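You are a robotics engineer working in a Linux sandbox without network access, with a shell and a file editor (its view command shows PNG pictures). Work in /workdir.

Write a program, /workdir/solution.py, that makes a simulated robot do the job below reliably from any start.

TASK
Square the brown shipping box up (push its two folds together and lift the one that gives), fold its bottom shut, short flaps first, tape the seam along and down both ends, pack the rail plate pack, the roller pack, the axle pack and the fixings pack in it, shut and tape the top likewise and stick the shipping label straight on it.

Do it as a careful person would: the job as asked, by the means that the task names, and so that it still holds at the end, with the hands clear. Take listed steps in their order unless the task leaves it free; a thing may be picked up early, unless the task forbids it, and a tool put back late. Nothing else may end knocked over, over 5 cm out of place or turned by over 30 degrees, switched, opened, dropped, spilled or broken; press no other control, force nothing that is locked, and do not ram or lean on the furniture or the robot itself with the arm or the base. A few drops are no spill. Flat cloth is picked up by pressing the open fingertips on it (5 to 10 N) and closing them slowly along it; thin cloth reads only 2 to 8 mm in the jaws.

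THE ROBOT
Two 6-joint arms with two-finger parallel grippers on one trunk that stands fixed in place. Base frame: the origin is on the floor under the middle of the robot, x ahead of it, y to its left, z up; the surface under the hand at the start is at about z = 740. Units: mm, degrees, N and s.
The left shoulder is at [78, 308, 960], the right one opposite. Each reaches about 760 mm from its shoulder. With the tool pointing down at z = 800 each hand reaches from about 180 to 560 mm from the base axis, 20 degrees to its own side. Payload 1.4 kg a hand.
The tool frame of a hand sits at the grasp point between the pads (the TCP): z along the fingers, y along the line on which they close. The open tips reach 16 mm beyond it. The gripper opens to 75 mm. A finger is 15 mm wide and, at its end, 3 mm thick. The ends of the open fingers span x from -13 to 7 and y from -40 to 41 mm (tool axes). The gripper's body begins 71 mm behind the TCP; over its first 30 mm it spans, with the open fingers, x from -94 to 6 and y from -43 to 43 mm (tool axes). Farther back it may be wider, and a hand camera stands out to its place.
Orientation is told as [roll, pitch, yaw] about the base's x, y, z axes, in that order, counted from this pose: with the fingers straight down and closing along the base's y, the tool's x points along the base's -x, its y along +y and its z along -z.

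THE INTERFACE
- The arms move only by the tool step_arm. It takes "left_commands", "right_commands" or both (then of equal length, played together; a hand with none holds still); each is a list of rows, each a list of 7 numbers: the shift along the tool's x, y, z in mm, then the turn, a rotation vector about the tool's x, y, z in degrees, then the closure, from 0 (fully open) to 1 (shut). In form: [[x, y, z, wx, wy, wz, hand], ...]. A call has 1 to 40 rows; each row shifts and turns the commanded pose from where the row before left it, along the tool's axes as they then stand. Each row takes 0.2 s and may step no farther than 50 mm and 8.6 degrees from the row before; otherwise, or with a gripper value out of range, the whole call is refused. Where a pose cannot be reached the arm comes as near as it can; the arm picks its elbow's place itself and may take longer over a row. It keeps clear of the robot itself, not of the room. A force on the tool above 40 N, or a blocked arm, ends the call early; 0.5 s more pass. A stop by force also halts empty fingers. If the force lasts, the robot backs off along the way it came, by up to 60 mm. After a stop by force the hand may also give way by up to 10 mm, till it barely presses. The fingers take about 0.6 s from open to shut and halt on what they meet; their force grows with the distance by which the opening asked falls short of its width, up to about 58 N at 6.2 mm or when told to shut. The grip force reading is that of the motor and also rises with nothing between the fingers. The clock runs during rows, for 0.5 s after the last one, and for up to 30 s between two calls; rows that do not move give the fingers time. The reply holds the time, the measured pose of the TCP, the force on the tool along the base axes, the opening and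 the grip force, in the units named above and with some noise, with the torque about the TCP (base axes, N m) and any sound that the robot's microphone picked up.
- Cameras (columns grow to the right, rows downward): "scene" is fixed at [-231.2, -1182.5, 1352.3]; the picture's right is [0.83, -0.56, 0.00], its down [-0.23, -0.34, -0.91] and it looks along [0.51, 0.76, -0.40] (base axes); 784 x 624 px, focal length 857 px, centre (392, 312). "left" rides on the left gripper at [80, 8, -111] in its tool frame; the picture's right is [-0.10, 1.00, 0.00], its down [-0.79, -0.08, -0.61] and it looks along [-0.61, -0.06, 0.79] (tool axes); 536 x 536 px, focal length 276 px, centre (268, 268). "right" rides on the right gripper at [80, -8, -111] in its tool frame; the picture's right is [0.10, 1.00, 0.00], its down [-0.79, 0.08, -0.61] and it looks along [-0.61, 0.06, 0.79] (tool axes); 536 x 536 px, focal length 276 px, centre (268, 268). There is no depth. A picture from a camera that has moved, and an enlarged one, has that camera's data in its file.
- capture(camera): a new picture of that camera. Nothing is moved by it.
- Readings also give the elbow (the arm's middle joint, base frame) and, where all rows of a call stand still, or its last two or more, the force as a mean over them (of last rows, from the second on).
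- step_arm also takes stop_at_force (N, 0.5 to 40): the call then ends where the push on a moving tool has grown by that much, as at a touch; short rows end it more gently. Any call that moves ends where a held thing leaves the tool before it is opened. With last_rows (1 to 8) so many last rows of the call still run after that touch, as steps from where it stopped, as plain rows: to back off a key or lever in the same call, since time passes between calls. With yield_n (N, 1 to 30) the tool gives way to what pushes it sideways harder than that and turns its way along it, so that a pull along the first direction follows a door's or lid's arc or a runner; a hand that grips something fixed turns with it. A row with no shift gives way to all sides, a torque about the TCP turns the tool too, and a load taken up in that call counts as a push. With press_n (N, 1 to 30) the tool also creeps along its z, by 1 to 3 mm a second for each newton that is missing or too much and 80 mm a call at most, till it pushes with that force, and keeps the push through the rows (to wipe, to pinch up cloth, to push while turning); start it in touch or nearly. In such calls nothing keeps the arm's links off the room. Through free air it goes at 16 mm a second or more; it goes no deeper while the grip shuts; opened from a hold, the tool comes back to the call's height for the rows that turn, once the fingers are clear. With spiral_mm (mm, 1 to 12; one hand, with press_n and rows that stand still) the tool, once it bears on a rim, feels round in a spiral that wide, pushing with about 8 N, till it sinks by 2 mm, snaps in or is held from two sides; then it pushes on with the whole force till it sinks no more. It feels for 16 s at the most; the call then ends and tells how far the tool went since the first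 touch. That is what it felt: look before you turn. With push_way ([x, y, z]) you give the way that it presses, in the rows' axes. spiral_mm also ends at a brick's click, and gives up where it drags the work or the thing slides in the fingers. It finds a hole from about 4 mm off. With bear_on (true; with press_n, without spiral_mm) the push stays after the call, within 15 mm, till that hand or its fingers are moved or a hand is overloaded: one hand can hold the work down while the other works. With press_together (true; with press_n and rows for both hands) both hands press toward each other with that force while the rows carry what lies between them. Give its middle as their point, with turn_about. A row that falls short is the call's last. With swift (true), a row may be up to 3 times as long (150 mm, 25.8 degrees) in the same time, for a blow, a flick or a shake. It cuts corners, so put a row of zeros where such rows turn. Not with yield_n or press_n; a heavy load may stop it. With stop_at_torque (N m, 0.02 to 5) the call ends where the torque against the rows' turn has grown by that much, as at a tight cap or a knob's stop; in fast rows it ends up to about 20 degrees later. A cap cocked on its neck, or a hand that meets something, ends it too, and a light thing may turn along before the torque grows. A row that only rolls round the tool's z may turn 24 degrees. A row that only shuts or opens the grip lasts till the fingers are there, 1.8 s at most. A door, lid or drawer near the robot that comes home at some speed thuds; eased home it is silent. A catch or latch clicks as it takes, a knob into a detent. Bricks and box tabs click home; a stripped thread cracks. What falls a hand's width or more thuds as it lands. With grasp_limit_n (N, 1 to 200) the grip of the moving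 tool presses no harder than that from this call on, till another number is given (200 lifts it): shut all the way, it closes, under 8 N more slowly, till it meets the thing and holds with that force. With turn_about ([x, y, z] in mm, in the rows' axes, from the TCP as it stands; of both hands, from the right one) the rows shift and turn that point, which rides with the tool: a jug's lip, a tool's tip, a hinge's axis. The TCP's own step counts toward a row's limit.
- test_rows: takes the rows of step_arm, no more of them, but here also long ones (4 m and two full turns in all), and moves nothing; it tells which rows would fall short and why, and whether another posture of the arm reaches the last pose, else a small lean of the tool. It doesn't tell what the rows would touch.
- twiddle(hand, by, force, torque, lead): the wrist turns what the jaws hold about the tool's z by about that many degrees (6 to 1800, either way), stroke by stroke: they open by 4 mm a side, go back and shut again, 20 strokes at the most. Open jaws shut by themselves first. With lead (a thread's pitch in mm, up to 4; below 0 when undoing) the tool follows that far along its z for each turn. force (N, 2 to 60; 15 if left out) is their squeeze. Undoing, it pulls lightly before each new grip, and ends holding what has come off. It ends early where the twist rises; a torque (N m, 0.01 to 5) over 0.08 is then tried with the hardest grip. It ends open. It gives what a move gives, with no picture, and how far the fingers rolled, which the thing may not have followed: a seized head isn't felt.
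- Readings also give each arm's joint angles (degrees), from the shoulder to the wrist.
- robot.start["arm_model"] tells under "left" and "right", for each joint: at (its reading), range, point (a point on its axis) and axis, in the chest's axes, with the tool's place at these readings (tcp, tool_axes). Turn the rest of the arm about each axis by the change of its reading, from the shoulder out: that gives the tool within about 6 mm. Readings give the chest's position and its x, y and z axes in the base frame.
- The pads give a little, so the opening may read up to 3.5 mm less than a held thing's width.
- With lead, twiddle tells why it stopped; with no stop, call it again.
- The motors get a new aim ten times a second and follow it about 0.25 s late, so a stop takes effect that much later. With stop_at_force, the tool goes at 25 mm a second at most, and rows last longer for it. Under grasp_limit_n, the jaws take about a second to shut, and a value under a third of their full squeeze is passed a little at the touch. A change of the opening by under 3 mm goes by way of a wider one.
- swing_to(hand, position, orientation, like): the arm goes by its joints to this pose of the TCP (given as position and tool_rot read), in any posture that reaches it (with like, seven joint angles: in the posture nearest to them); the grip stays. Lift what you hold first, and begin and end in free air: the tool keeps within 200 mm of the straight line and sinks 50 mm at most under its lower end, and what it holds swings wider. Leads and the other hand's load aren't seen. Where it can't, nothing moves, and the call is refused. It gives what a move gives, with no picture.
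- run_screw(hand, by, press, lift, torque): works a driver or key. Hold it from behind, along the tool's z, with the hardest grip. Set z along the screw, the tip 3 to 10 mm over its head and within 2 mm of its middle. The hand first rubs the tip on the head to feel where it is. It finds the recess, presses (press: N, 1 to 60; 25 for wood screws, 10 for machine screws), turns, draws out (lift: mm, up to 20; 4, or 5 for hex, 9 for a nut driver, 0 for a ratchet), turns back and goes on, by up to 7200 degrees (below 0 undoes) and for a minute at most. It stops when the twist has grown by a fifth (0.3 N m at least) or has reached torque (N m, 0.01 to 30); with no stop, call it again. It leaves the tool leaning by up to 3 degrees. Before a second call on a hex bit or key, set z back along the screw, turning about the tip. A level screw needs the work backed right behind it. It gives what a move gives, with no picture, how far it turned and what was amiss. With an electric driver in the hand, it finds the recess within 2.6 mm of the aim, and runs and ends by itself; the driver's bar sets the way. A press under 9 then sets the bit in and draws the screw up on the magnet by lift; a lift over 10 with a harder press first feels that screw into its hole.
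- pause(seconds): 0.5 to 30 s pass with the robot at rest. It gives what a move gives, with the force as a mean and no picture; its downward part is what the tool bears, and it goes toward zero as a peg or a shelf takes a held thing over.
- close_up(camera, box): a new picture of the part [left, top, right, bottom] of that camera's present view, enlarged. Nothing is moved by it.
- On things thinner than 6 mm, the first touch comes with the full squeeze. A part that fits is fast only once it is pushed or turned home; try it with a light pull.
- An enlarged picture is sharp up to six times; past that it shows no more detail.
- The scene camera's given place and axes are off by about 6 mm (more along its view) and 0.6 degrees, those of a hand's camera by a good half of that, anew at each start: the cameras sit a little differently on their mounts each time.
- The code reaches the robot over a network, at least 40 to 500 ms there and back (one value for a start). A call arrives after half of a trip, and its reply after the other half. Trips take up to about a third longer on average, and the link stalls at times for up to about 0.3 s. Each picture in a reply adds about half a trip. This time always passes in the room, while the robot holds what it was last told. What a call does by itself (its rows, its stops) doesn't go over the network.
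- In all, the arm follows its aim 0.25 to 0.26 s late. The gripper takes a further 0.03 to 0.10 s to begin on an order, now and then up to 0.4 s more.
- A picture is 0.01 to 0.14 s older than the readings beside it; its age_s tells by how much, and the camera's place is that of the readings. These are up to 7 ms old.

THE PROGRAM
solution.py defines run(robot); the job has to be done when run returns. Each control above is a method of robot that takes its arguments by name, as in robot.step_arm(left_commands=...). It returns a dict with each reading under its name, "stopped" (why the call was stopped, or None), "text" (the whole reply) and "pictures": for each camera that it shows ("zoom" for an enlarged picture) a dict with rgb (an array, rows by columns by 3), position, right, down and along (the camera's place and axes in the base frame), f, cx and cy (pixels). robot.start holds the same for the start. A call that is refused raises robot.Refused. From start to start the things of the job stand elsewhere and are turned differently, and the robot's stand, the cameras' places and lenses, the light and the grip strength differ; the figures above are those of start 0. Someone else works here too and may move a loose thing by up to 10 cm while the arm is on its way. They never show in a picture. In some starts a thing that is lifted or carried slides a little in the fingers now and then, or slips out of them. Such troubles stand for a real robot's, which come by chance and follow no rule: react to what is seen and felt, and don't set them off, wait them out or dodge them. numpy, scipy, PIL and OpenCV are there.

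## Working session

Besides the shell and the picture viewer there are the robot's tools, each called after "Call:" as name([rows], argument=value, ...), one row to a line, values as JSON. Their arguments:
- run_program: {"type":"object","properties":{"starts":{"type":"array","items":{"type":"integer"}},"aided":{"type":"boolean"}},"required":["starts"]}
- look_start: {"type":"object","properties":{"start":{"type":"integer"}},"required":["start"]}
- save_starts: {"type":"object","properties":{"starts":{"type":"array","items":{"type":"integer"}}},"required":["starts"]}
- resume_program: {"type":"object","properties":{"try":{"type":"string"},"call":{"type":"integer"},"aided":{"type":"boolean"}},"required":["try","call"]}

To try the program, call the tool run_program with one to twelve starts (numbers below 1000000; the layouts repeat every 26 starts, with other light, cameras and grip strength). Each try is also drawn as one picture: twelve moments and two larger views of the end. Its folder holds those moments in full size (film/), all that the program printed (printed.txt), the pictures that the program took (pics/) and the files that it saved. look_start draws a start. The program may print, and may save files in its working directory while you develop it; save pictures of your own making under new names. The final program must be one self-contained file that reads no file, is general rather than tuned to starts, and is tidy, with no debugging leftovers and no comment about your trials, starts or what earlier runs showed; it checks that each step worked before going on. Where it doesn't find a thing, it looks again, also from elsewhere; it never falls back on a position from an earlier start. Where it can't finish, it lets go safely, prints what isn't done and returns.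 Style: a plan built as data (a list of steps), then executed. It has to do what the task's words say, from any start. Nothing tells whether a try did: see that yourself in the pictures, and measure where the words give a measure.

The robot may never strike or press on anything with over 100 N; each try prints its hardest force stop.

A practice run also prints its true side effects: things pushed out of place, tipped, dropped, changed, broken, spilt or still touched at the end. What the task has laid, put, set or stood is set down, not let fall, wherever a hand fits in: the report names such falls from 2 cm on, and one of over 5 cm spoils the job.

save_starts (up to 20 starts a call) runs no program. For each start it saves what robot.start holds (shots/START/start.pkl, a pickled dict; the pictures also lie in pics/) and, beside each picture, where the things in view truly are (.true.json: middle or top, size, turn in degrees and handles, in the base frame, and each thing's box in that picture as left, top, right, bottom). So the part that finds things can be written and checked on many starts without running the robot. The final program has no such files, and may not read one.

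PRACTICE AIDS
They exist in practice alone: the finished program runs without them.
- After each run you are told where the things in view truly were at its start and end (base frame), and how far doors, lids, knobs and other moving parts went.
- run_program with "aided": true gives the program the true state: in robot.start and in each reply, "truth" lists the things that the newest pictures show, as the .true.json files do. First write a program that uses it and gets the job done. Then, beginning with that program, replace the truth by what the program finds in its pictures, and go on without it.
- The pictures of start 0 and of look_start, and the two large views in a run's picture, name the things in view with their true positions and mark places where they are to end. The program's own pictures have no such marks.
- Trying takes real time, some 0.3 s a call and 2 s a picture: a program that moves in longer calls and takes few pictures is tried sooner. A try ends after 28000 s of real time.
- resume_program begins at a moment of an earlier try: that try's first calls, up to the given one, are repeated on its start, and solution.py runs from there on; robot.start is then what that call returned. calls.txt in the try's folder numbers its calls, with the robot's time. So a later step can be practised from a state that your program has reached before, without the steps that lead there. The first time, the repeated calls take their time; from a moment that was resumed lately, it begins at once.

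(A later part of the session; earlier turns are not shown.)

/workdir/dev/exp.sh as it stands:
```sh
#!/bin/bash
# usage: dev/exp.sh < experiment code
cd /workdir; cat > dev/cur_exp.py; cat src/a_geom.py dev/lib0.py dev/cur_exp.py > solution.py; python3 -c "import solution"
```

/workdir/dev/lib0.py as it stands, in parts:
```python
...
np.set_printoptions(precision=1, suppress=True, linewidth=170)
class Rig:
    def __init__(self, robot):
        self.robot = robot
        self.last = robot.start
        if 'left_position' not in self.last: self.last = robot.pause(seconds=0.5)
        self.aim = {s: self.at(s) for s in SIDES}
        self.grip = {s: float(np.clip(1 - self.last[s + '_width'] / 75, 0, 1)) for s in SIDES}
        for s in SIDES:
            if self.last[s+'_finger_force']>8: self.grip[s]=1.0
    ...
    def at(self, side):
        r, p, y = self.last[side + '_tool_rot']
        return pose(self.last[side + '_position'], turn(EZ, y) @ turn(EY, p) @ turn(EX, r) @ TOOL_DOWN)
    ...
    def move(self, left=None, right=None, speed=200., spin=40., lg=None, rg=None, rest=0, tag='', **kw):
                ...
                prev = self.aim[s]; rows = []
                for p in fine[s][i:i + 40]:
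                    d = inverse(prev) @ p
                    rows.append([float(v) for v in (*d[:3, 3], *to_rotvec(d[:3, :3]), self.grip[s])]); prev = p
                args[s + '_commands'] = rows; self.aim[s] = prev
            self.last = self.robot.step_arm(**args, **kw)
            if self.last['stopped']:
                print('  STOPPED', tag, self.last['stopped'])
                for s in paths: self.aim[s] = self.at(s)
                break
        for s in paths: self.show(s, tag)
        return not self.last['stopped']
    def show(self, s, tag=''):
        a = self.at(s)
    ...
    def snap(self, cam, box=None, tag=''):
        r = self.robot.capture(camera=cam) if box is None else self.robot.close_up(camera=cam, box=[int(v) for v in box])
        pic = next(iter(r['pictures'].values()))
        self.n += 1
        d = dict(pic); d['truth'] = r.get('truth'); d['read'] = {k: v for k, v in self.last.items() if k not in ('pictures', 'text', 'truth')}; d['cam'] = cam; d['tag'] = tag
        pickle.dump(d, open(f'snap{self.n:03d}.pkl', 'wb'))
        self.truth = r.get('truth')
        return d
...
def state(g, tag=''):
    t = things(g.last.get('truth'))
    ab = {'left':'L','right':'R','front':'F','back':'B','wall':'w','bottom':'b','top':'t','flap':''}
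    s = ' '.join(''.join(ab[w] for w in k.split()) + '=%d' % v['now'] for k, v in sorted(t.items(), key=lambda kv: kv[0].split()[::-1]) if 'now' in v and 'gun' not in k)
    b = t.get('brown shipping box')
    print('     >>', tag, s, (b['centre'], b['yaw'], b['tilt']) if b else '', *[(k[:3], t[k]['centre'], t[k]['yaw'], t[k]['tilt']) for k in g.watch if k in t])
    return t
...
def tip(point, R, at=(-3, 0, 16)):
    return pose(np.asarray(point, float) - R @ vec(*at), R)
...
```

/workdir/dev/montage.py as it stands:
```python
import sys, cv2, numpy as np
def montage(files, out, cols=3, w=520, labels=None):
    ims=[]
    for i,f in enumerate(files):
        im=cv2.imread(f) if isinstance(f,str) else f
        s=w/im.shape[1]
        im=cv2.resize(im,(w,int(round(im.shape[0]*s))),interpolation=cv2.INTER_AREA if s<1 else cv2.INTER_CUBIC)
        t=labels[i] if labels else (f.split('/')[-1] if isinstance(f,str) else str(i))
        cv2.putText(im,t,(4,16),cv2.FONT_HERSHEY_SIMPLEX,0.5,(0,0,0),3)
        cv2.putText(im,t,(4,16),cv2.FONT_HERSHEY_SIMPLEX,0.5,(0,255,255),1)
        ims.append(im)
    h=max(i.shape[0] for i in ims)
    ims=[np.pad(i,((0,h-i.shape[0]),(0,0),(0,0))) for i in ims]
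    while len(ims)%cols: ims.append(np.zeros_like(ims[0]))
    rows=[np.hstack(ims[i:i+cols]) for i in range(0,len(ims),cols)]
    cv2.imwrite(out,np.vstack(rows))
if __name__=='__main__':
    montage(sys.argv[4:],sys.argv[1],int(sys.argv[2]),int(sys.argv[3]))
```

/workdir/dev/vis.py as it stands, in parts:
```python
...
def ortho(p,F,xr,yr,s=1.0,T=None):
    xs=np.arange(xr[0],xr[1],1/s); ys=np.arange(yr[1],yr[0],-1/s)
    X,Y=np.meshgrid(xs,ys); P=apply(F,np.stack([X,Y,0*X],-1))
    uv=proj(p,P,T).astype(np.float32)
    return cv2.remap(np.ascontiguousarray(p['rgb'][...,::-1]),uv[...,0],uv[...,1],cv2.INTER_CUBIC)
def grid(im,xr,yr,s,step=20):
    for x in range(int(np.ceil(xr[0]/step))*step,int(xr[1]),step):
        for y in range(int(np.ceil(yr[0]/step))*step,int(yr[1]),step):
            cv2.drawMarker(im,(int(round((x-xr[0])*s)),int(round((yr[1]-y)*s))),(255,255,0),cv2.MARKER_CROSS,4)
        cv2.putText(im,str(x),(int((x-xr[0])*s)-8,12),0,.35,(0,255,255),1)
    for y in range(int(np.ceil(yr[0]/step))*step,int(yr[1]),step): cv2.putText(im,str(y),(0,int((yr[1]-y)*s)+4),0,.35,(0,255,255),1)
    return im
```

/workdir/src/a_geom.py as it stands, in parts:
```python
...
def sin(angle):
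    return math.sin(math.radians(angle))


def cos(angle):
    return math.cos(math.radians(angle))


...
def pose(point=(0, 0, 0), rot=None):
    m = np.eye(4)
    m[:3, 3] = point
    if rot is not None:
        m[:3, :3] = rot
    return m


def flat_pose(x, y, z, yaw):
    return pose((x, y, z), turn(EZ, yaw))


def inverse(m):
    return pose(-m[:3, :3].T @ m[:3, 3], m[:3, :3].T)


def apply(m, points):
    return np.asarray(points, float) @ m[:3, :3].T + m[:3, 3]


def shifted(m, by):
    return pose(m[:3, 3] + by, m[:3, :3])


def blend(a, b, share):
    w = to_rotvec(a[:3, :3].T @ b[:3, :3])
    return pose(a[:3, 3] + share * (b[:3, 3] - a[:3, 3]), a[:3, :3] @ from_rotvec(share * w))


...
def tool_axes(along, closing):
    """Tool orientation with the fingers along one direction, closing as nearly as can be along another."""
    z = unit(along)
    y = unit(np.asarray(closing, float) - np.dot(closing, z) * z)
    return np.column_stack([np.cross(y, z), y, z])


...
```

View /workdir/tmp/m1.png

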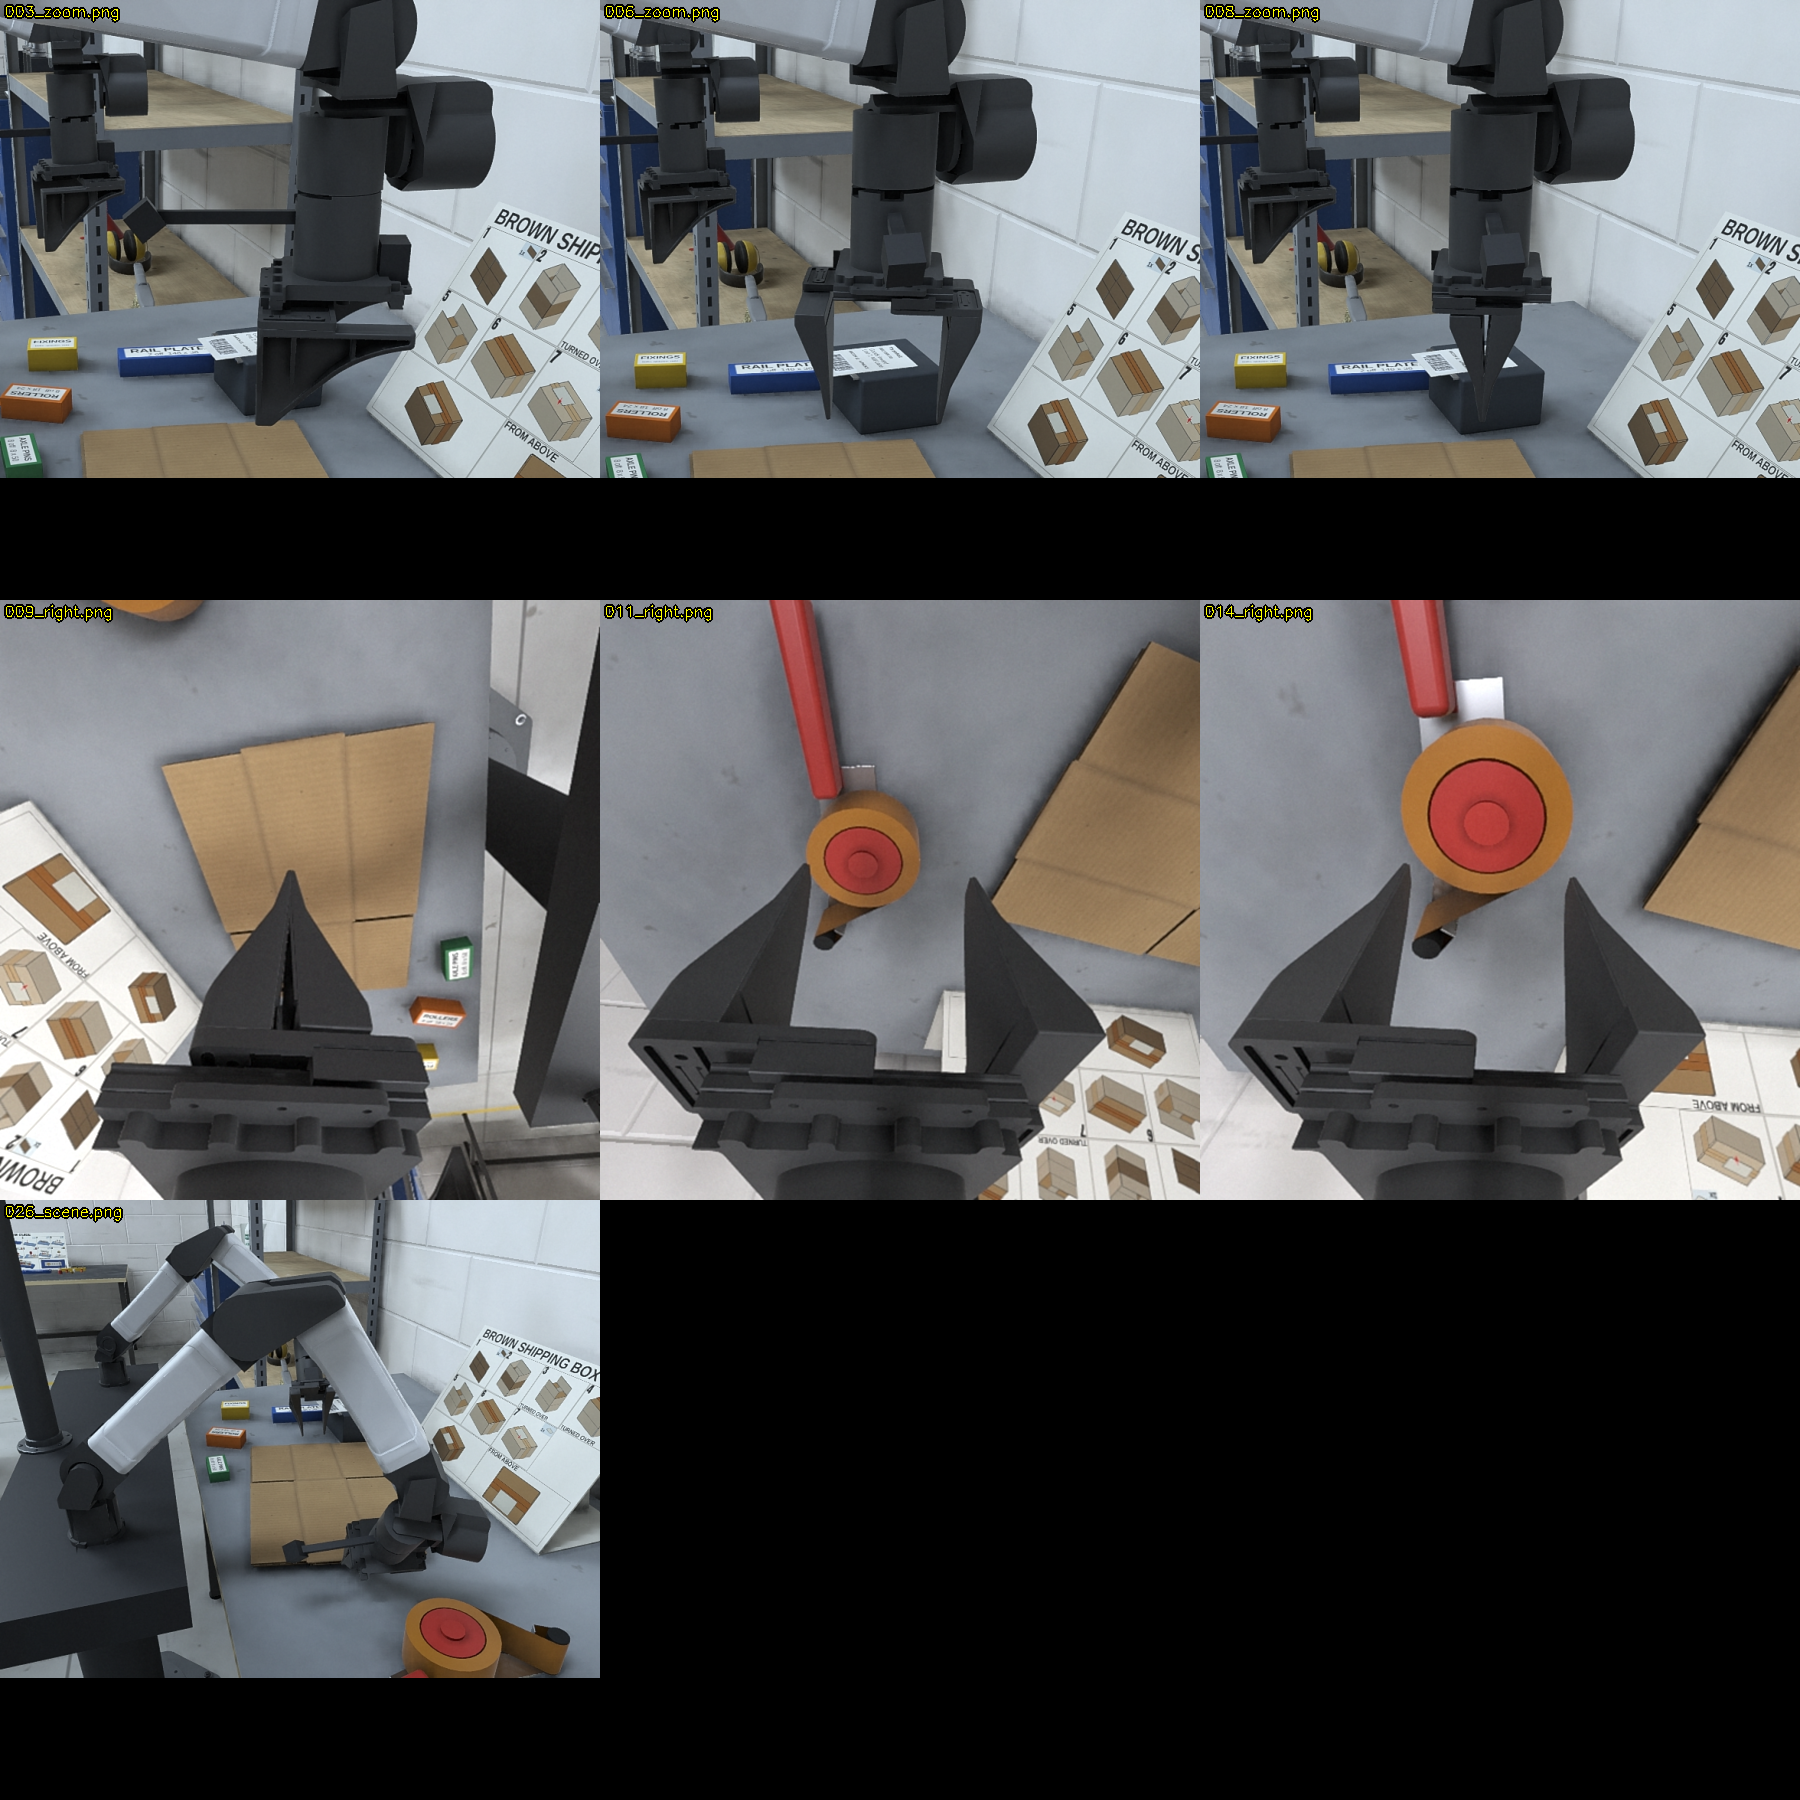

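View /workdir/runs/005_start10/film.png

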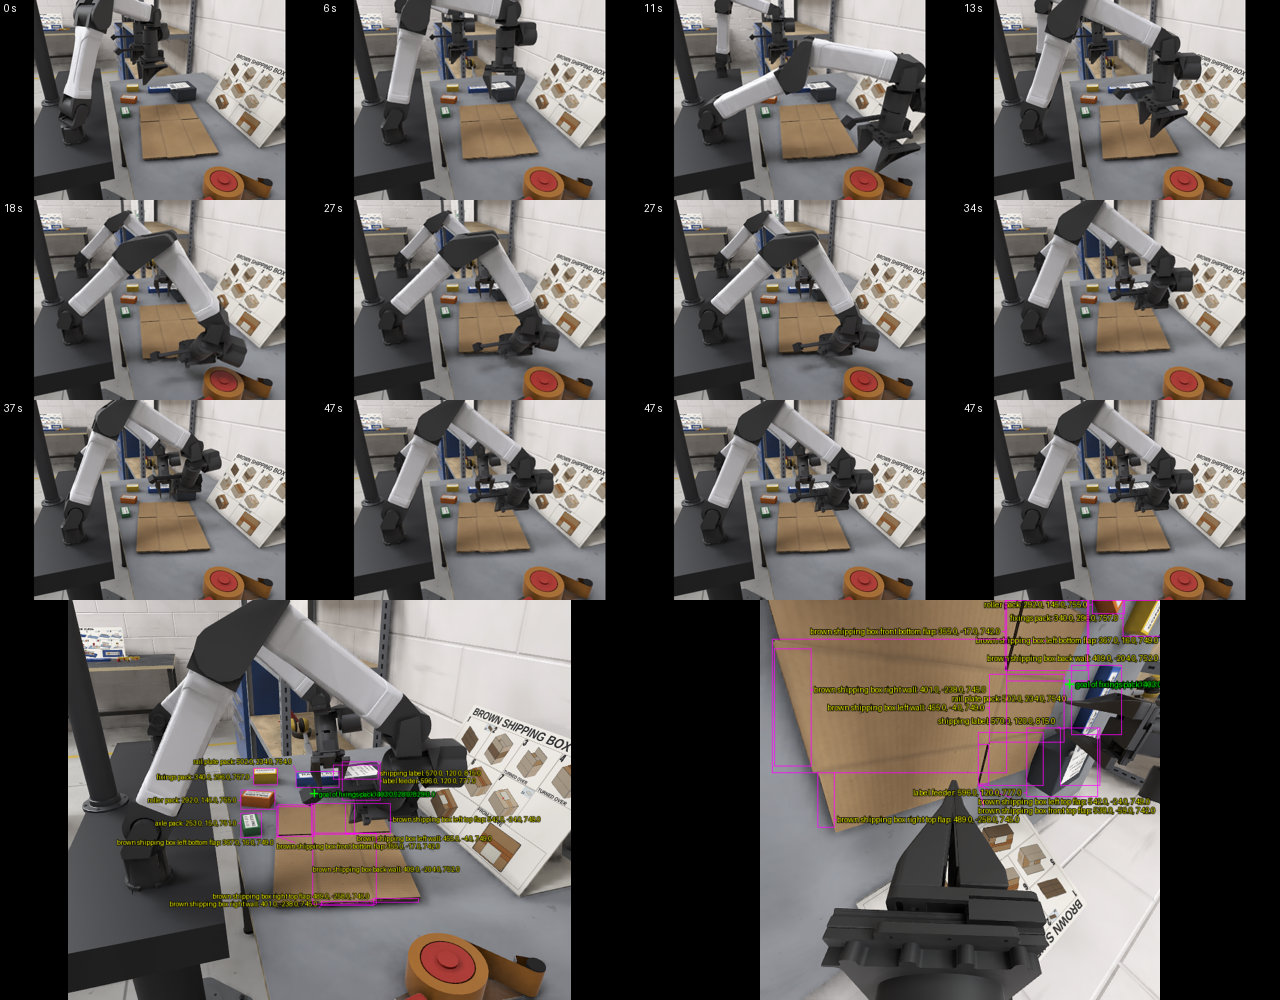

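```bash
cd /workdir && python3 - <<'EOF'
s=open('dev/lib0.py').read()
s=s.replace("""                for s in paths: self.aim[s] = self.at(s)
                break""","""                for s in paths: self.aim[s] = self.at(s)
                break
            extra = [l for l in self.last['text'].split('\\n') if not l.startswith(('time', 'left_', 'right_', 'chest', 'left joints', 'right joints'))]
            if extra: print('  TEXT', extra)""")
open('dev/lib0.py','w').write(s)
EOF
dev/exp.sh <<'EOF'
def run(robot):
    g=Rig(robot)
    g.snap('scene',[600,400,784,610]); g.snap('scene',[700,400,784,470])
    F=flat_pose(342,-117,740,-86); Q=F[:3,:3]
    RL=Q@tool_axes((sin(35),0,-cos(35)),(0,1,0))
    RR=Q@tool_axes((-sin(40),0,-cos(40)),(-1,0,0))
    P=lambda u,v,z: apply(F,(u,v,z))
    g.move(left=tip(P(-135,0,80),RL),right=tip(P(315,0,80),RR),lg=0.4,rg=1,tag='above')
    g.snap('left');g.snap('right')
    g.move(left=tip(P(-135,0,20),RL),right=tip(P(315,0,20),RR),tag='low')
    for z in (15,10,5,0,-5,-10,-15):
        g.move(left=tip(P(-135,0,z),RL),right=tip(P(315,0,z),RR),tag='z%d'%z)
    zl=apply(g.at('left'),(-3,0,16))[2]-740; zr=apply(g.at('right'),(-3,0,16))[2]-740
    print(zl,zr)
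    g.move(left=tip(P(-120,0,zl+2),RL),right=tip(P(310,0,zr+2),RR),speed=40,tag='fence'); state(g)
    for u in (295,285,275,265):
        g.move(right=tip(P(u,0,zr+2),RR),speed=40,tag='push'); state(g)
    u0=apply(inverse(F),apply(g.at('right'),(-3,0,16)))[0]; print(u0)
    for a0,a1 in ((0,10),(10,20),(20,40),(40,60),(60,90)):
        g.move(right=[tip(P(u0-165+150*cos(a),0,zr+150*sin(a)),RR) for a in range(a0+5,a1+1,5)],speed=60,tag='arc%d'%a1); state(g)
    g.snap('scene')
    g.move(right=shifted(g.aim['right'],Q@(30,0,0)),speed=40); state(g)
    g.move(right=shifted(g.aim['right'],Q@(30,0,-10)),speed=40); state(g)
    g.move(right=shifted(g.aim['right'],Q@(30,0,-20)),speed=40); state(g)
    g.last=robot.pause(seconds=5); state(g)
    g.snap('scene')
EOF
```

```text
(no output)
```

Call:
run_program(starts=[4], aided=true)

```text
start 4: the program ran to its end; ended at 40 s after 29 calls; force stops 0; side effects: none; picture: runs/006_start4/film.png
truly, at the start (base frame, mm): brown shipping box middle [342.0, -117.0, 742.0], turned -86.0 degrees; rail plate pack middle [355.0, 59.0, 754.0], turned 6.0 degrees; brown shipping box inside top [297.0, -120.0, 828.0], turned -86.0 degrees; roller pack middle [234.0, 142.0, 755.0], turned 167.0 degrees; axle pack middle [237.0, 275.0, 751.0], turned -145.0 degrees; fixings pack middle [346.0, 243.0, 757.0], turned 150.0 degrees; shipping label middle [496.0, 199.0, 815.0], turned -91.0 degrees; label feeder middle [522.0, 198.0, 777.0], turned -91.0 degrees; brown shipping box left wall middle [339.0, -82.0, 749.0], turned to 2.0 degrees (shut 90.0, open 0.0); brown shipping box left bottom flap middle [250.0, -88.0, 749.0], turned to 0.0 degrees (shut 90.0, open 0.0); brown shipping box front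 bottom flap middle [248.0, -123.0, 742.0], turned to 0.0 degrees (shut 90.0, open 0.0); brown shipping box left top flap middle [429.0, -76.0, 749.0], turned to 0.0 degrees (shut 90.0, open 0.0); brown shipping box front top flap middle [435.0, -111.0, 742.0], turned to 0.0 degrees (shut 90.0, open 0.0); brown shipping box back wall middle [352.0, -287.0, 752.0], turned to 178.0 degrees (shut 90.0, open 0.0); brown shipping box back bottom flap middle [258.0, -292.0, 752.0], turned to 0.0 degrees (shut 90.0, open 0.0); brown shipping box back top flap middle [446.0, -281.0, 752.0], turned to 0.0 degrees (shut 90.0, open 0.0)
truly, at the end (base frame, mm): brown shipping box middle [342.0, -117.0, 742.0], turned -86.0 degrees; rail plate pack middle [355.0, 59.0, 754.0], turned 6.0 degrees; brown shipping box inside top [297.0, -120.0, 828.0], turned -86.0 degrees; roller pack middle [234.0, 142.0, 755.0], turned 167.0 degrees; axle pack middle [237.0, 275.0, 751.0], turned -145.0 degrees; fixings pack middle [346.0, 243.0, 757.0], turned 150.0 degrees; shipping label middle [496.0, 199.0, 815.0], turned -91.0 degrees; brown shipping box left wall middle [339.0, -82.0, 749.0], turned to 2.0 degrees (shut 90.0, open 0.0); brown shipping box left top flap middle [429.0, -76.0, 749.0], turned to 0.0 degrees (shut 90.0, open 0.0); brown shipping box left bottom flap middle [250.0, -88.0, 749.0], turned to 0.0 degrees (shut 90.0, open 0.0); brown shipping box back wall middle [352.0, -287.0, 752.0], turned to 178.0 degrees (shut 90.0, open 0.0); brown shipping box front top flap middle [435.0, -111.0, 742.0], turned to 0.0 degrees (shut 90.0, open 0.0); brown shipping box front bottom flap middle [248.0, -123.0, 742.0], turned to 0.0 degrees (shut 90.0, open 0.0); brown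 shipping box back top flap middle [446.0, -281.0, 752.0], turned to 0.0 degrees (shut 90.0, open 0.0); brown shipping box back bottom flap middle [258.0, -292.0, 752.0], turned to 0.0 degrees (shut 90.0, open 0.0); red tape gun middle [395.0, -521.0, 769.0], turned 20.0 degrees
truly, parts that move: brown shipping box left wall turns from 90 (shut) to 0 (open) degrees: 2 at the start, 2 to 2 on the way, 2 at the end; brown shipping box left bottom flap turns from 90 (shut) to 0 (open) degrees: 0 at the start, 0 to 0 on the way, 0 at the end; brown shipping box front bottom flap turns from 90 (shut) to 0 (open) degrees: 0 at the start, 0 to 0 on the way, 0 at the end; brown shipping box left top flap turns from 90 (shut) to 0 (open) degrees: 0 at the start, 0 to 0 on the way, 0 at the end; brown shipping box front top flap turns from 90 (shut) to 0 (open) degrees: 0 at the start, 0 to 0 on the way, 0 at the end; brown shipping box back wall turns from 90 (shut) to 0 (open) degrees: 178 at the start, 178 to 178 on the way, 178 at the end; brown shipping box back bottom flap turns from 90 (shut) to 0 (open) degrees: 0 at the start, 0 to 0 on the way, 0 at the end; brown shipping box back top flap turns from 90 (shut) to 0 (open) degrees: 0 at the start, 0 to 0 on the way, 0 at the end
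80. ] err [-2.   0.2 -1.1] [ 0.7  0.1 -0.4] F [ 3.4 -1.3 -1.4] w 0.0 36.9
     >>  Lb=0 Rb=0 Ft=0 Lt=0 Rt=0 Bw=178 Lw=2 Rw=2 ([342.0, -117.0, 742.0], -86.0, 0)
  15.7 push       r at [ 357.7 -411.8  779.3] err [-1.9 -0.  -1.8] [ 0.3  0.3 -0. ] F [-1.9  0.5 -0.2] w 0.0 36.3
     >>  Lb=0 Rb=0 Bt=0 Lt=0 Rt=0 Bw=178 Lw=2 Rw=2 ([342.0, -117.0, 742.0], -86.0, 0)
  16.8 push       r at [ 357.  -402.5  779.8] err [-1.9 -0.7 -1.3] [0.1 0.4 0.2] F [ 1.1 -0.8 -0.3] w 0.0 35.9
     >>  Lb=0 Rb=0 Bt=0 Lt=0 Rt=0 Bw=178 Lw=2 Rw=2 ([342.0, -117.0, 742.0], -86.0, 0)
  17.8 push       r at [ 357.2 -393.8  779.7] err [-1.  -2.  -1.4] [-0.   0.4  0.1] F [ 2.3 -2.6 -1. ] w 0.0 36.5
     >>  Lb=0 Rb=0 Bt=0 Lt=0 Rt=0 Bw=178 Lw=2 Rw=2 ([342.0, -117.0, 742.0], -86.0, 0)
266.8963549077046
  19.3 arc10      r at [ 356.7 -378.8  802.8] err [-0.4 -2.3 -2.3] [-0.2 -0.   0.1] F [ 1.2 -0.9  0.1] w 0.0 35.9
     >>  Bb=0 Lb=0 Rb=0 Bt=0 Lt=0 Rt=0 Bw=178 Lw=2 Rw=2 ([342.0, -117.0, 742.0], -86.0, 0)
  20.8 arc20      r at [ 357.  -372.8  827.3] err [ 0.3 -3.1 -3.1] [-0.3 -0.   0.1] F [ 1.1 -1.  -1.4] w 0.0 35.8
     >>  Bb=0 Lb=0 Rb=0 Bt=0 Lt=0 Rt=0 Bw=178 Lw=2 Rw=2 ([342.0, -117.0, 742.0], -86.0, 0)
  23.1 arc40      r at [ 355.5 -346.4  872.3] err [ 0.7 -2.7 -3.2] [-0.2 -0.1  0.1] F [ 1.3 -0.5 -1. ] w 0.0 36.3
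     >>  Lb=0 Rb=0 Bt=0 Ft=0 Lt=0 Rt=0 Bw=178 Lw=2 Rw=2 ([342.0, -117.0, 742.0], -86.0, 0)
  25.4 arc60      r at [ 352.5 -306.   906.9] err [ 0.4 -2.1 -2.1] [-0.2  0.1  0.1] F [ 1.3 -1.2 -0.2] w 0.0 36.0
     >>  Bb=0 Fb=0 Lb=0 Bt=0 Ft=0 Lt=0 Bw=178 Lw=2 Rw=2 ([342.0, -117.0, 742.0], -86.0, 0)
  28.6 arc90      r at [ 347.7 -231.1  926.7] err [ 0.9 -2.  -2.4] [-0.3  0.3  0.1] F [0. 0. 0.] w 0.0 35.9
     >>  Bb=0 Fb=0 Lb=0 Bt=0 Ft=0 Lt=0 Bw=178 Lw=2 Rw=2 ([342.0, -117.0, 742.0], -86.0, 0)
  30.3            r at [ 347.4 -257.2  929.3] err [-1.5  1.8  0.2] [ 0.2 -0.1  0. ] F [-2.   2.3  0.5] w 0.0 36.1
     >>  Bb=0 Fb=0 Lb=0 Bt=0 Ft=0 Lt=0 Bw=178 Lw=2 Rw=2 ([342.0, -117.0, 742.0], -86.0, 0)
  31.8            r at [ 351.2 -287.6  918.4] err [ 0.2  1.4 -0.7] [ 0.1 -0.3 -0.1] F [-1.3  0.9 -0.3] w 0.0 35.7
     >>  Bb=0 Fb=0 Lb=0 Bt=0 Ft=0 Lt=0 Bw=178 Lw=2 Rw=2 ([342.0, -117.0, 742.0], -86.0, 0)
  33.5            r at [ 352.2 -318.6  899.8] err [-0.9  0.3  0.7] [ 0.1 -0.2  0. ] F [-2.7  1.3  0. ] w 0.0 36.5
     >>  Fb=0 Lb=0 Bt=0 Ft=0 Lt=0 Rt=0 Bw=178 Lw=2 Rw=2 ([342.0, -117.0, 742.0], -86.0, 0)
     >>  Fb=0 Lb=0 Bt=0 Ft=0 Lt=0 Rt=0 Bw=178 Lw=2 Rw=2 ([342.0, -117.0, 742.0], -86.0, 0)
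```

```bash
cd /workdir && sed -n 1,20p runs/006_start4/printed.txt | cut -c1-120; cat > tmp/t2.py <<'EOF'
import sys; sys.path.insert(0,'/workdir/dev'); sys.path.insert(0,'/workdir/tmp')
from vis import *
p=pickle.load(open('runs/006_start4/snap001.pkl','rb'))
q=pickle.load(open('runs/006_start4/snap002.pkl','rb'))
G=flat_pose(395,-521,794,20)
a=grid(ortho(p,G,(-180,180),(-80,90),3.5),(-180,180),(-80,90),3.5)
b=grid(ortho(q,G,(90,180),(-55,35),7),(90,180),(-55,35),7,10)
c=cv2.resize(pickle.load(open('runs/006_start4/snap004.pkl','rb'))['rgb'][...,::-1],(630,630))
cv2.imwrite('tmp/m1.png',np.vstack([a[:,:1260],np.hstack([b[:630,:630],c])]))
print(p['position'])
EOF
python3 tmp/t2.py
```

```text
   3.7 above      l at [332.6  29.9 832. ] err [0.8 0.6 0.6] [0.1 0.  0.4] F [-0.6 -0.3  0.2] w 45.0 0.1
   3.7 above      r at [ 360.6 -441.9  835. ] err [-1.1 -0.2  2.7] [-0.3  0.4  0. ] F [-2.2  2.5 -0.8] w 0.0 36.3
   5.3 low        l at [337.3  24.5 777.7] err [ 5.5 -4.8  6.3] [-0.8 -0.6  0.3] F [ 0.8 -0.4  2.7] w 45.0 0.0
   5.3 low        r at [ 360.8 -438.9  782. ] err [-0.9  2.8  9.7] [ 0.9  0.6 -0.2] F [-0.3  0.5  3.5] w 0.0 36.1
   6.2 z15        l at [338.6  22.9 775. ] err [ 6.8 -6.4  8.6] [-1.3 -1.   0.2] F [0.4 0.  3.9] w 45.0 0.1
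   6.2 z15        r at [ 360.6 -437.8  781.3] err [-1.1  3.9 14. ] [ 1.2  0.7 -0.3] F [-3.4  2.8  5.5] w 0.0 36.3
   7.1 z10        l at [339.1  20.2 772. ] err [ 7.3 -9.1 10.6] [-1.8 -1.3  0. ] F [-1.6  1.3  4.6] w 45.0 0.1
   7.1 z10        r at [ 360.4 -438.2  781.1] err [-1.3  3.5 18.8] [ 1.2  0.7 -0.4] F [-1.3  0.1  6.4] w 0.0 36.3
   8.0 z5         l at [340.4  18.  768.4] err [  8.6 -11.3  12. ] [-2.4 -1.4 -0.1] F [-0.1 -0.3  2.5] w 45.0 0.1
   8.0 z5         r at [ 360.  -439.1  780.7] err [-1.7  2.6 23.4] [ 1.3  0.8 -0.6] F [-1.9  2.   8.3] w 0.0 36.2
   8.9 z0         l at [341.4  15.6 765. ] err [  9.6 -13.7  13.6] [-3.  -1.6 -0.1] F [-0.4 -1.5  3.5] w 45.0 0.0
   8.9 z0         r at [ 360.9 -437.8  779.9] err [-0.8  3.9 27.6] [ 1.5  0.7 -0.7] F [-1.1 -0.6 10.9] w 0.0 36.1
   9.8 z-5        l at [342.6  14.3 762.8] err [ 10.8 -15.   16.4] [-3.5 -1.7 -0.4] F [ 0.  -1.2  3.6] w 45.0 0.1
   9.8 z-5        r at [ 361.4 -435.7  779.1] err [-0.3  6.  31.8] [ 2.1  0.9 -1. ] F [-1.6  0.1 10.7] w 0.0 35.8
  10.7 z-10       l at [342.8  13.6 761.8] err [ 11.  -15.7  20.4] [-3.7 -1.7 -0.4] F [-1.3  1.6  9.8] w 45.0 0.1
  10.7 z-10       r at [ 361.2 -436.   778.8] err [-0.5  5.7 36.5] [ 2.5  1.2 -1.3] F [-3.4  0.  12.4] w 0.0 36.2
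  11.6 z-15       l at [342.3  13.3 761.3] err [ 10.5 -16.   24.9] [-3.7 -1.7 -0.4] F [-2.6  4.1 15.1] w 45.1 0.2
  11.6 z-15       r at [ 361.3 -435.3  778.6] err [-0.4  6.4 41.3] [ 2.8  1.2 -1.5] F [-0.9 -1.8 12.3] w 0.0 36.3
10.717259476615368 26.828741517396338
  13.5 fence      l at [336.3  13.3 763. ] err [ 3.5 -1.  -1.1] [-0.7 -0.4 -0.2] F [-0.5  0.3 -0.3] w 45.0 0.0
[ 113.6 -106.1 1802.7]
```

View /workdir/tmp/m1.png

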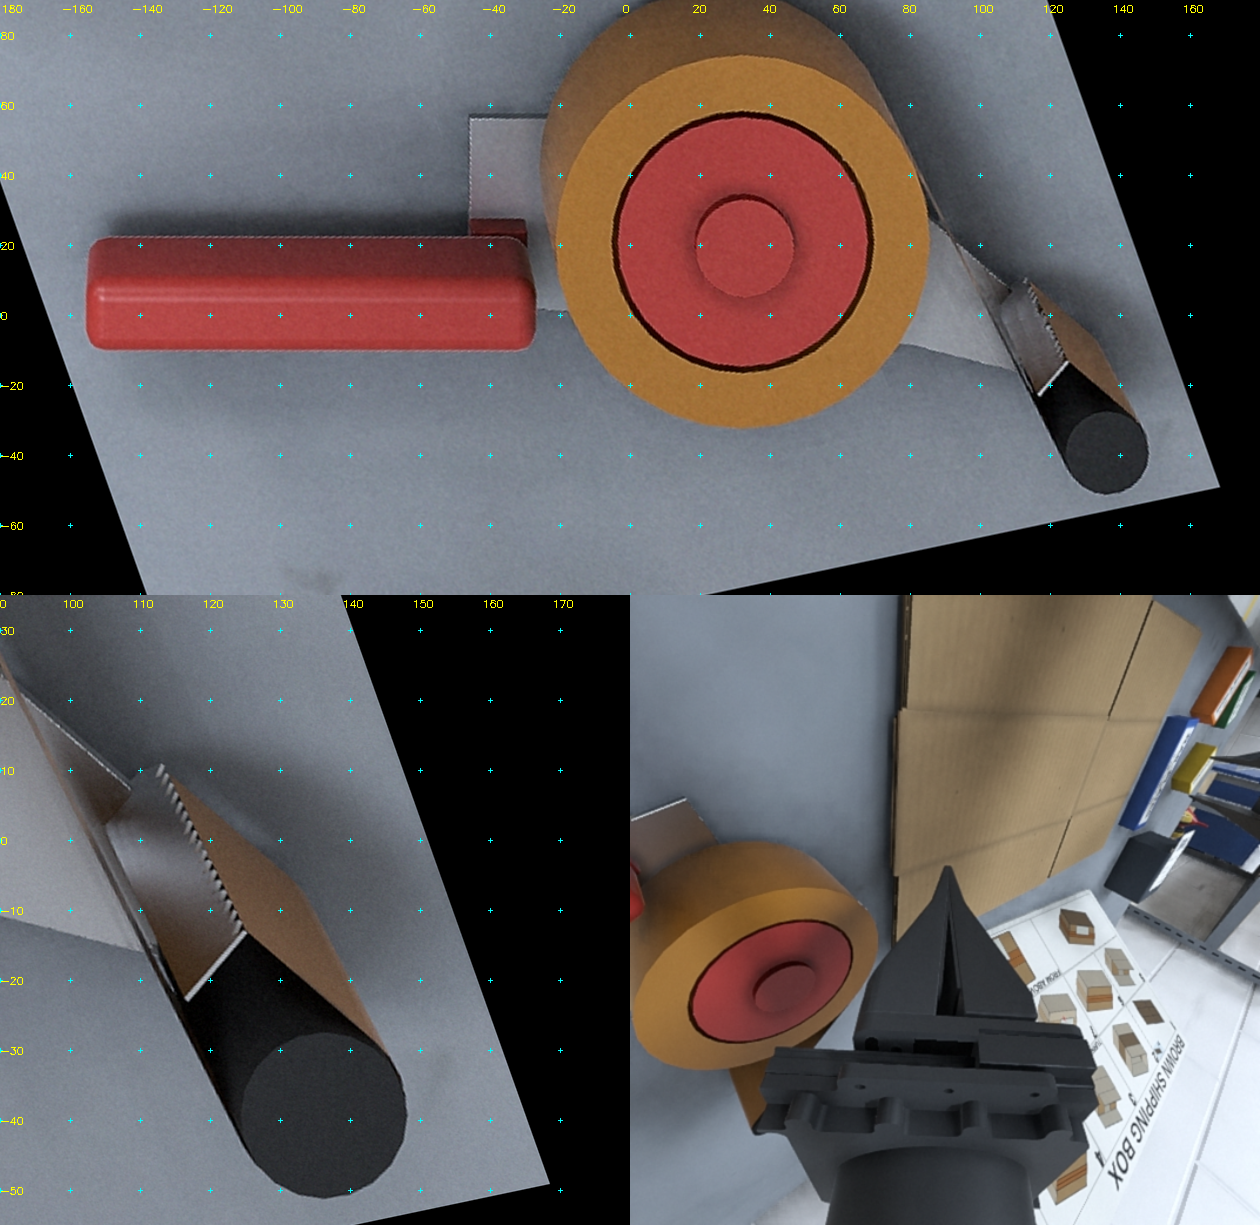

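```bash
cd /workdir
python3 - <<'EOF'
s=open('/workdir/dev/lib0.py').read()
s=s.replace("class Rig:","import builtins\ndef print(*a):\n    with open('log.txt','a') as f: builtins.print(*a,file=f)\nclass Rig:",1)
open('/workdir/dev/lib0.py','w').write(s)
EOF
dev/exp.sh <<'EOF'
def run(robot):
    g=Rig(robot)
    F=flat_pose(447,-71,740,-100); Q=F[:3,:3]
    RL=Q@tool_axes((sin(25),0.15,-cos(25)),(0,1,0))
    RR=Q@tool_axes((-sin(25),0,-cos(25)),(-1,0,0))
    RR2=Q@tool_axes((-sin(50),0.2,-cos(50)),(-1,0,0))
    P=lambda u,v,z: apply(F,(u,v,z))
    g.move(left=tip(P(-135,-20,80),RL),right=tip(P(315,-15,80),RR),lg=0.6,rg=1,tag='above')
    g.move(left=tip(P(-135,-20,-12),RL),right=tip(P(315,-15,-12),RR),speed=60,tag='low')
    zl=apply(g.at('left'),(-3,0,16))[2]-740; zr=apply(g.at('right'),(-3,0,16))[2]-740
    print(zl,zr)
    g.move(left=tip(P(-120,-20,zl),RL),right=tip(P(310,-15,zr+2),RR),speed=40,tag='fence'); state(g)
    for u in (285,270):
        g.move(right=tip(P(u,-15,zr+2),RR),speed=40,tag='push'); state(g)
    u0=apply(inverse(F),apply(g.at('right'),(-3,0,16)))[0]; print(u0)
    arc=lambda a: tip(P(u0-165+150*cos(a),-15,zr+150*sin(a)),blend(pose(rot=RR),pose(rot=RR2),min(1,a/90))[:3,:3])
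    for a0,a1 in ((0,10),(10,30),(30,60),(60,90)):
        g.move(right=[arc(a) for a in range(a0+5,a1+1,5)],speed=60,tag='arc%d'%a1); state(g)
    g.snap('scene')
    for a in (80,70,55,40):
        g.move(right=arc(a),speed=60,tag='back%d'%a); state(g)
    g.last=robot.pause(seconds=10); state(g)
    g.snap('scene')
EOF
```

```text
(no output)
```

Call:
run_program(starts=[10], aided=true)

```text
start 10: the program ran to its end; ended at 34 s after 16 calls; force stops 0; side effects: order left is still touched; order right is still touched; picture: runs/007_start10/film.png
truly, at the start (base frame, mm): brown shipping box middle [447.0, -71.0, 742.0], turned -100.0 degrees; rail plate pack middle [502.0, 234.0, 754.0], turned -9.0 degrees; brown shipping box inside top [403.0, -63.0, 828.0], turned -100.0 degrees; roller pack middle [292.0, 145.0, 755.0], turned 153.0 degrees; axle pack middle [253.0, 15.0, 751.0], turned -91.0 degrees; fixings pack middle [340.0, 296.0, 757.0], turned -12.0 degrees; shipping label middle [570.0, 120.0, 815.0], turned -90.0 degrees; brown shipping box front bottom flap middle [355.0, -55.0, 742.0], turned to 0.0 degrees (shut 90.0, open 0.0); brown shipping box left bottom flap middle [365.0, -21.0, 749.0], turned to 0.0 degrees (shut 90.0, open 0.0); brown shipping box back bottom flap middle [327.0, -223.0, 752.0], turned to 0.0 degrees (shut 90.0, open 0.0); brown shipping box left wall middle [453.0, -36.0, 749.0], turned to 2.0 degrees (shut 90.0, open 0.0); brown shipping box back wall middle [419.0, -238.0, 752.0], turned to 178.0 degrees (shut 90.0, open 0.0); brown shipping box right bottom flap middle [324.0, -258.0, 745.0], turned to -0.0 degrees (shut 90.0, open 0.0); brown shipping box right wall middle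 [413.0, -273.0, 745.0], turned to 2.0 degrees (shut 90.0, open 0.0); brown shipping box left top flap middle [542.0, -51.0, 749.0], turned to 0.0 degrees (shut 90.0, open 0.0); brown shipping box front top flap middle [540.0, -86.0, 742.0], turned to 0.0 degrees (shut 90.0, open 0.0)
truly, at the end (base frame, mm): brown shipping box middle [458.0, -39.0, 769.0], turned -100.0 degrees; rail plate pack middle [502.0, 234.0, 754.0], turned -9.0 degrees; brown shipping box inside top [417.0, -12.0, 854.0], turned -100.0 degrees; roller pack middle [292.0, 145.0, 755.0], turned 153.0 degrees; axle pack middle [253.0, 15.0, 751.0], turned -91.0 degrees; fixings pack middle [340.0, 296.0, 757.0], turned -12.0 degrees; shipping label middle [577.0, 141.0, 815.0], turned -92.0 degrees; brown shipping box left wall middle [464.0, -4.0, 768.0], turned to 2.0 degrees (shut 90.0, open 0.0); brown shipping box right wall middle [423.0, -235.0, 819.0], turned to 2.0 degrees (shut 90.0, open 0.0); brown shipping box left bottom flap middle [376.0, 12.0, 768.0], turned to 0.0 degrees (shut 90.0, open 0.0); brown shipping box right bottom flap middle [334.0, -219.0, 819.0], turned to -0.0 degrees (shut 90.0, open 0.0); brown shipping box back wall middle [429.0, -200.0, 818.0], turned to 178.0 degrees (shut 90.0, open 0.0); brown shipping box left top flap middle [553.0, -20.0, 767.0], turned to 0.7 degrees (shut 90.0, open 0.0); brown shipping box front bottom flap middle [365.0, -23.0, 769.0], turned to 0.0 degrees (shut 90.0, open 0.0); brown shipping box right top flap middle [512.0, -251.0, 819.0], turned to -0.0 degrees (shut 90.0, open 0.0); brown shipping box back bottom flap middle [337.0, -183.0, 818.0], turned to 0.0 degrees (shut 90.0, open 0.0)
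truly, parts that move: brown shipping box front bottom flap turns from 90 (shut) to 0 (open) degrees: 0 at the start, 0 to 0 on the way, 0 at the end; brown shipping box left bottom flap turns from 90 (shut) to 0 (open) degrees: 0 at the start, 0 to 0 on the way, 0 at the end; brown shipping box back bottom flap turns from 90 (shut) to 0 (open) degrees: 0 at the start, 0 to 0 on the way, 0 at the end; brown shipping box left wall turns from 90 (shut) to 0 (open) degrees: 2 at the start, 2 to 2 on the way, 2 at the end; brown shipping box back wall turns from 90 (shut) to 0 (open) degrees: 178 at the start, 178 to 178 on the way, 178 at the end; brown shipping box right bottom flap turns from 90 (shut) to 0 (open) degrees: -0 at the start, -0 to -0 on the way, -0 at the end; brown shipping box right wall turns from 90 (shut) to 0 (open) degrees: 2 at the start, 2 to 2 on the way, 2 at the end; brown shipping box left top flap turns from 90 (shut) to 0 (open) degrees: 0 at the start, 0 to 1 on the way, 0.7 at the end
```

```bash
cd /workdir && d=$(ls -d runs/* | tail -1); cat $d/log.txt | cut -c1-130; python3 dev/montage.py tmp/m1.png 2 500 $(ls $d/pics/*.png | tail -n +4)
```

```text
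   3.2 above      l at [449.4  77.3 833.9] err [-0.6  2.2  0.8] [ 0.3 -0.   0.4] F [-3.   1.8  0.4] w 30.4 0.1
   3.2 above      r at [ 372.2 -384.9  833. ] err [-1.2 -0.2 -1.5] [-0.5 -0.2  0.1] F [-2.3  1.  -0.3] w 0.0 39.4
   5.3 low        l at [451.2  74.7 756.2] err [ 1.2 -0.4 15.1] [ 0.1 -0.5  0.4] F [-3.8  2.9  9.7] w 30.4 0.9
   5.3 low        r at [ 375.7 -386.5  757.3] err [ 2.3 -1.8 14.8] [-0.1 -0.2 -0. ] F [-2.  -1.7  7.8] w 0.0 38.8
3.112736544909694 2.7978561419427024
   6.5 fence      l at [449.5  61.  761.3] err [2.1 0.7 5.1] [-0.  -0.8 -0. ] F [-1.2  0.9  0.2] w 30.4 0.0
   6.5 fence      r at [ 375.  -382.2  759. ] err [ 0.7 -2.4 -0.3] [0.1 0.3 0.1] F [ 4.  -1.9 -1.4] w 0.0 39.9
     >>  Fb=0 Lb=0 Rb=0 Lt=0 Rt=0 Bw=178 Lw=2 Rw=2 ([447.0, -71.0, 742.0], -100.0, 0)
   7.9 push       r at [ 378.8 -358.2  758.4] err [ 0.2 -3.  -0.9] [-0.3  0.2  0. ] F [ 2.5 -3.2 -0.5] w 0.0 39.2
     >>  Bb=0 Fb=0 Lb=0 Rb=0 Lt=0 Rt=0 Bw=178 Lw=2 Rw=2 ([447.0, -71.0, 742.0], -100.0, 0)
   8.8 push       r at [ 381.1 -353.9  758.2] err [ -0.1 -13.5  -1.1] [-1.6 -0.1 -0.1] F [ 0.5 -4.9  3.1] w 0.0 39.2
     >>  Bb=0 Fb=0 Lb=0 Rb=0 Lt=0 Rt=0 Bw=178 Lw=2 Rw=2 ([449.0, -67.0, 742.0], -99.0, 0)
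283.6965864404444
  10.0 arc10      r at [ 381.9 -352.6  775.7] err [  0.6 -15.1  -7.2] [-3.8  0.1  0.1] F [-0.7 -2.4 -1.3] w 0.0 39.2
     >>  Bb=0 Fb=0 Lb=0 Rb=0 Lt=0 Rt=0 Bw=178 Lw=2 Rw=2 ([450.0, -66.0, 747.0], -99.0, 2)
  12.2 arc30      r at [ 387.8 -345.8  823.5] err [  4.4 -24.7  -7.4] [-5.9 -0.6 -0.9] F [ 0.7 -5.6 -0.6] w 0.0 39.0
     >>  Bb=0 Fb=0 Lb=0 Rb=0 Lt=0 Rt=0 Bw=178 Lw=2 Rw=2 ([452.0, -63.0, 761.0], -98.0, 9)
  15.1 arc60      r at [ 409.4 -318.3  875.6] err [ 17.8 -49.7  -8.4] [-11.3  -3.7  -3.7] F [ -1.8 -13.4   3.3] w 0.0 39.6
     >>  Bb=0 Fb=0 Lb=0 Rb=0 Lt=0 Rt=0 Bw=178 Lw=2 Rw=2 ([462.0, -45.0, 777.0], -96.0, 17)
  18.1 arc90      r at [ 444.5 -295.1  892.1] err [ 40.9 -99.   -9.9] [-20.9  -7.6 -12. ] F [ -2.3 -26.5   9.4] w 0.0 39.2
     >>  Bb=0 Fb=0 Lb=0 Rb=0 Lt=1 Rt=0 Bw=178 Lw=2 Rw=2 ([477.0, -28.0, 783.0], -91.0, 20)
  19.4 back80     r at [ 440.6 -296.6  893.3] err [ 41.2 -75.3  -7.1] [-18.2  -8.9  -8.1] F [ -2.6 -15.1   5.4] w 0.0 39.2
     >>  Bb=0 Fb=0 Lb=0 Rb=0 Lt=0 Rt=0 Bw=178 Lw=2 Rw=2 ([476.0, -27.0, 783.0], -92.0, 20)
  20.6 back70     r at [ 420.7 -299.5  885.4] err [ 25.3 -53.8  -9. ] [-13.8  -5.2  -4.7] F [ -0.7 -11.3   3.7] w 0.0 39.3
     >>  Bb=0 Fb=0 Lb=0 Rb=0 Lt=0 Rt=0 Bw=178 Lw=2 Rw=2 ([470.0, -28.0, 781.0], -95.0, 19)
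  21.9 back55     r at [ 397.  -306.   869.9] err [  7.1 -26.8  -7.4] [-7.6 -1.7 -1.7] F [-2.1 -5.8 -0.2] w 0.0 40.0
     >>  Bb=0 Fb=0 Lb=0 Rb=0 Lt=0 Rt=0 Bw=178 Lw=2 Rw=2 ([462.0, -32.0, 776.0], -99.0, 17)
  23.3 back40     r at [ 386.7 -317.4  848.1] err [  1.2 -10.5  -3.6] [-3.1 -0.4 -0.3] F [ 1.8 -4.7 -0.2] w 0.0 38.8
     >>  Bb=0 Fb=0 Lb=0 Rb=0 Lt=0 Rt=0 Bw=178 Lw=2 Rw=2 ([458.0, -39.0, 769.0], -100.0, 13)
     >>  Bb=0 Fb=0 Lb=0 Rb=0 Lt=0 Rt=0 Bw=178 Lw=2 Rw=2 ([458.0, -39.0, 769.0], -100.0, 13)
```

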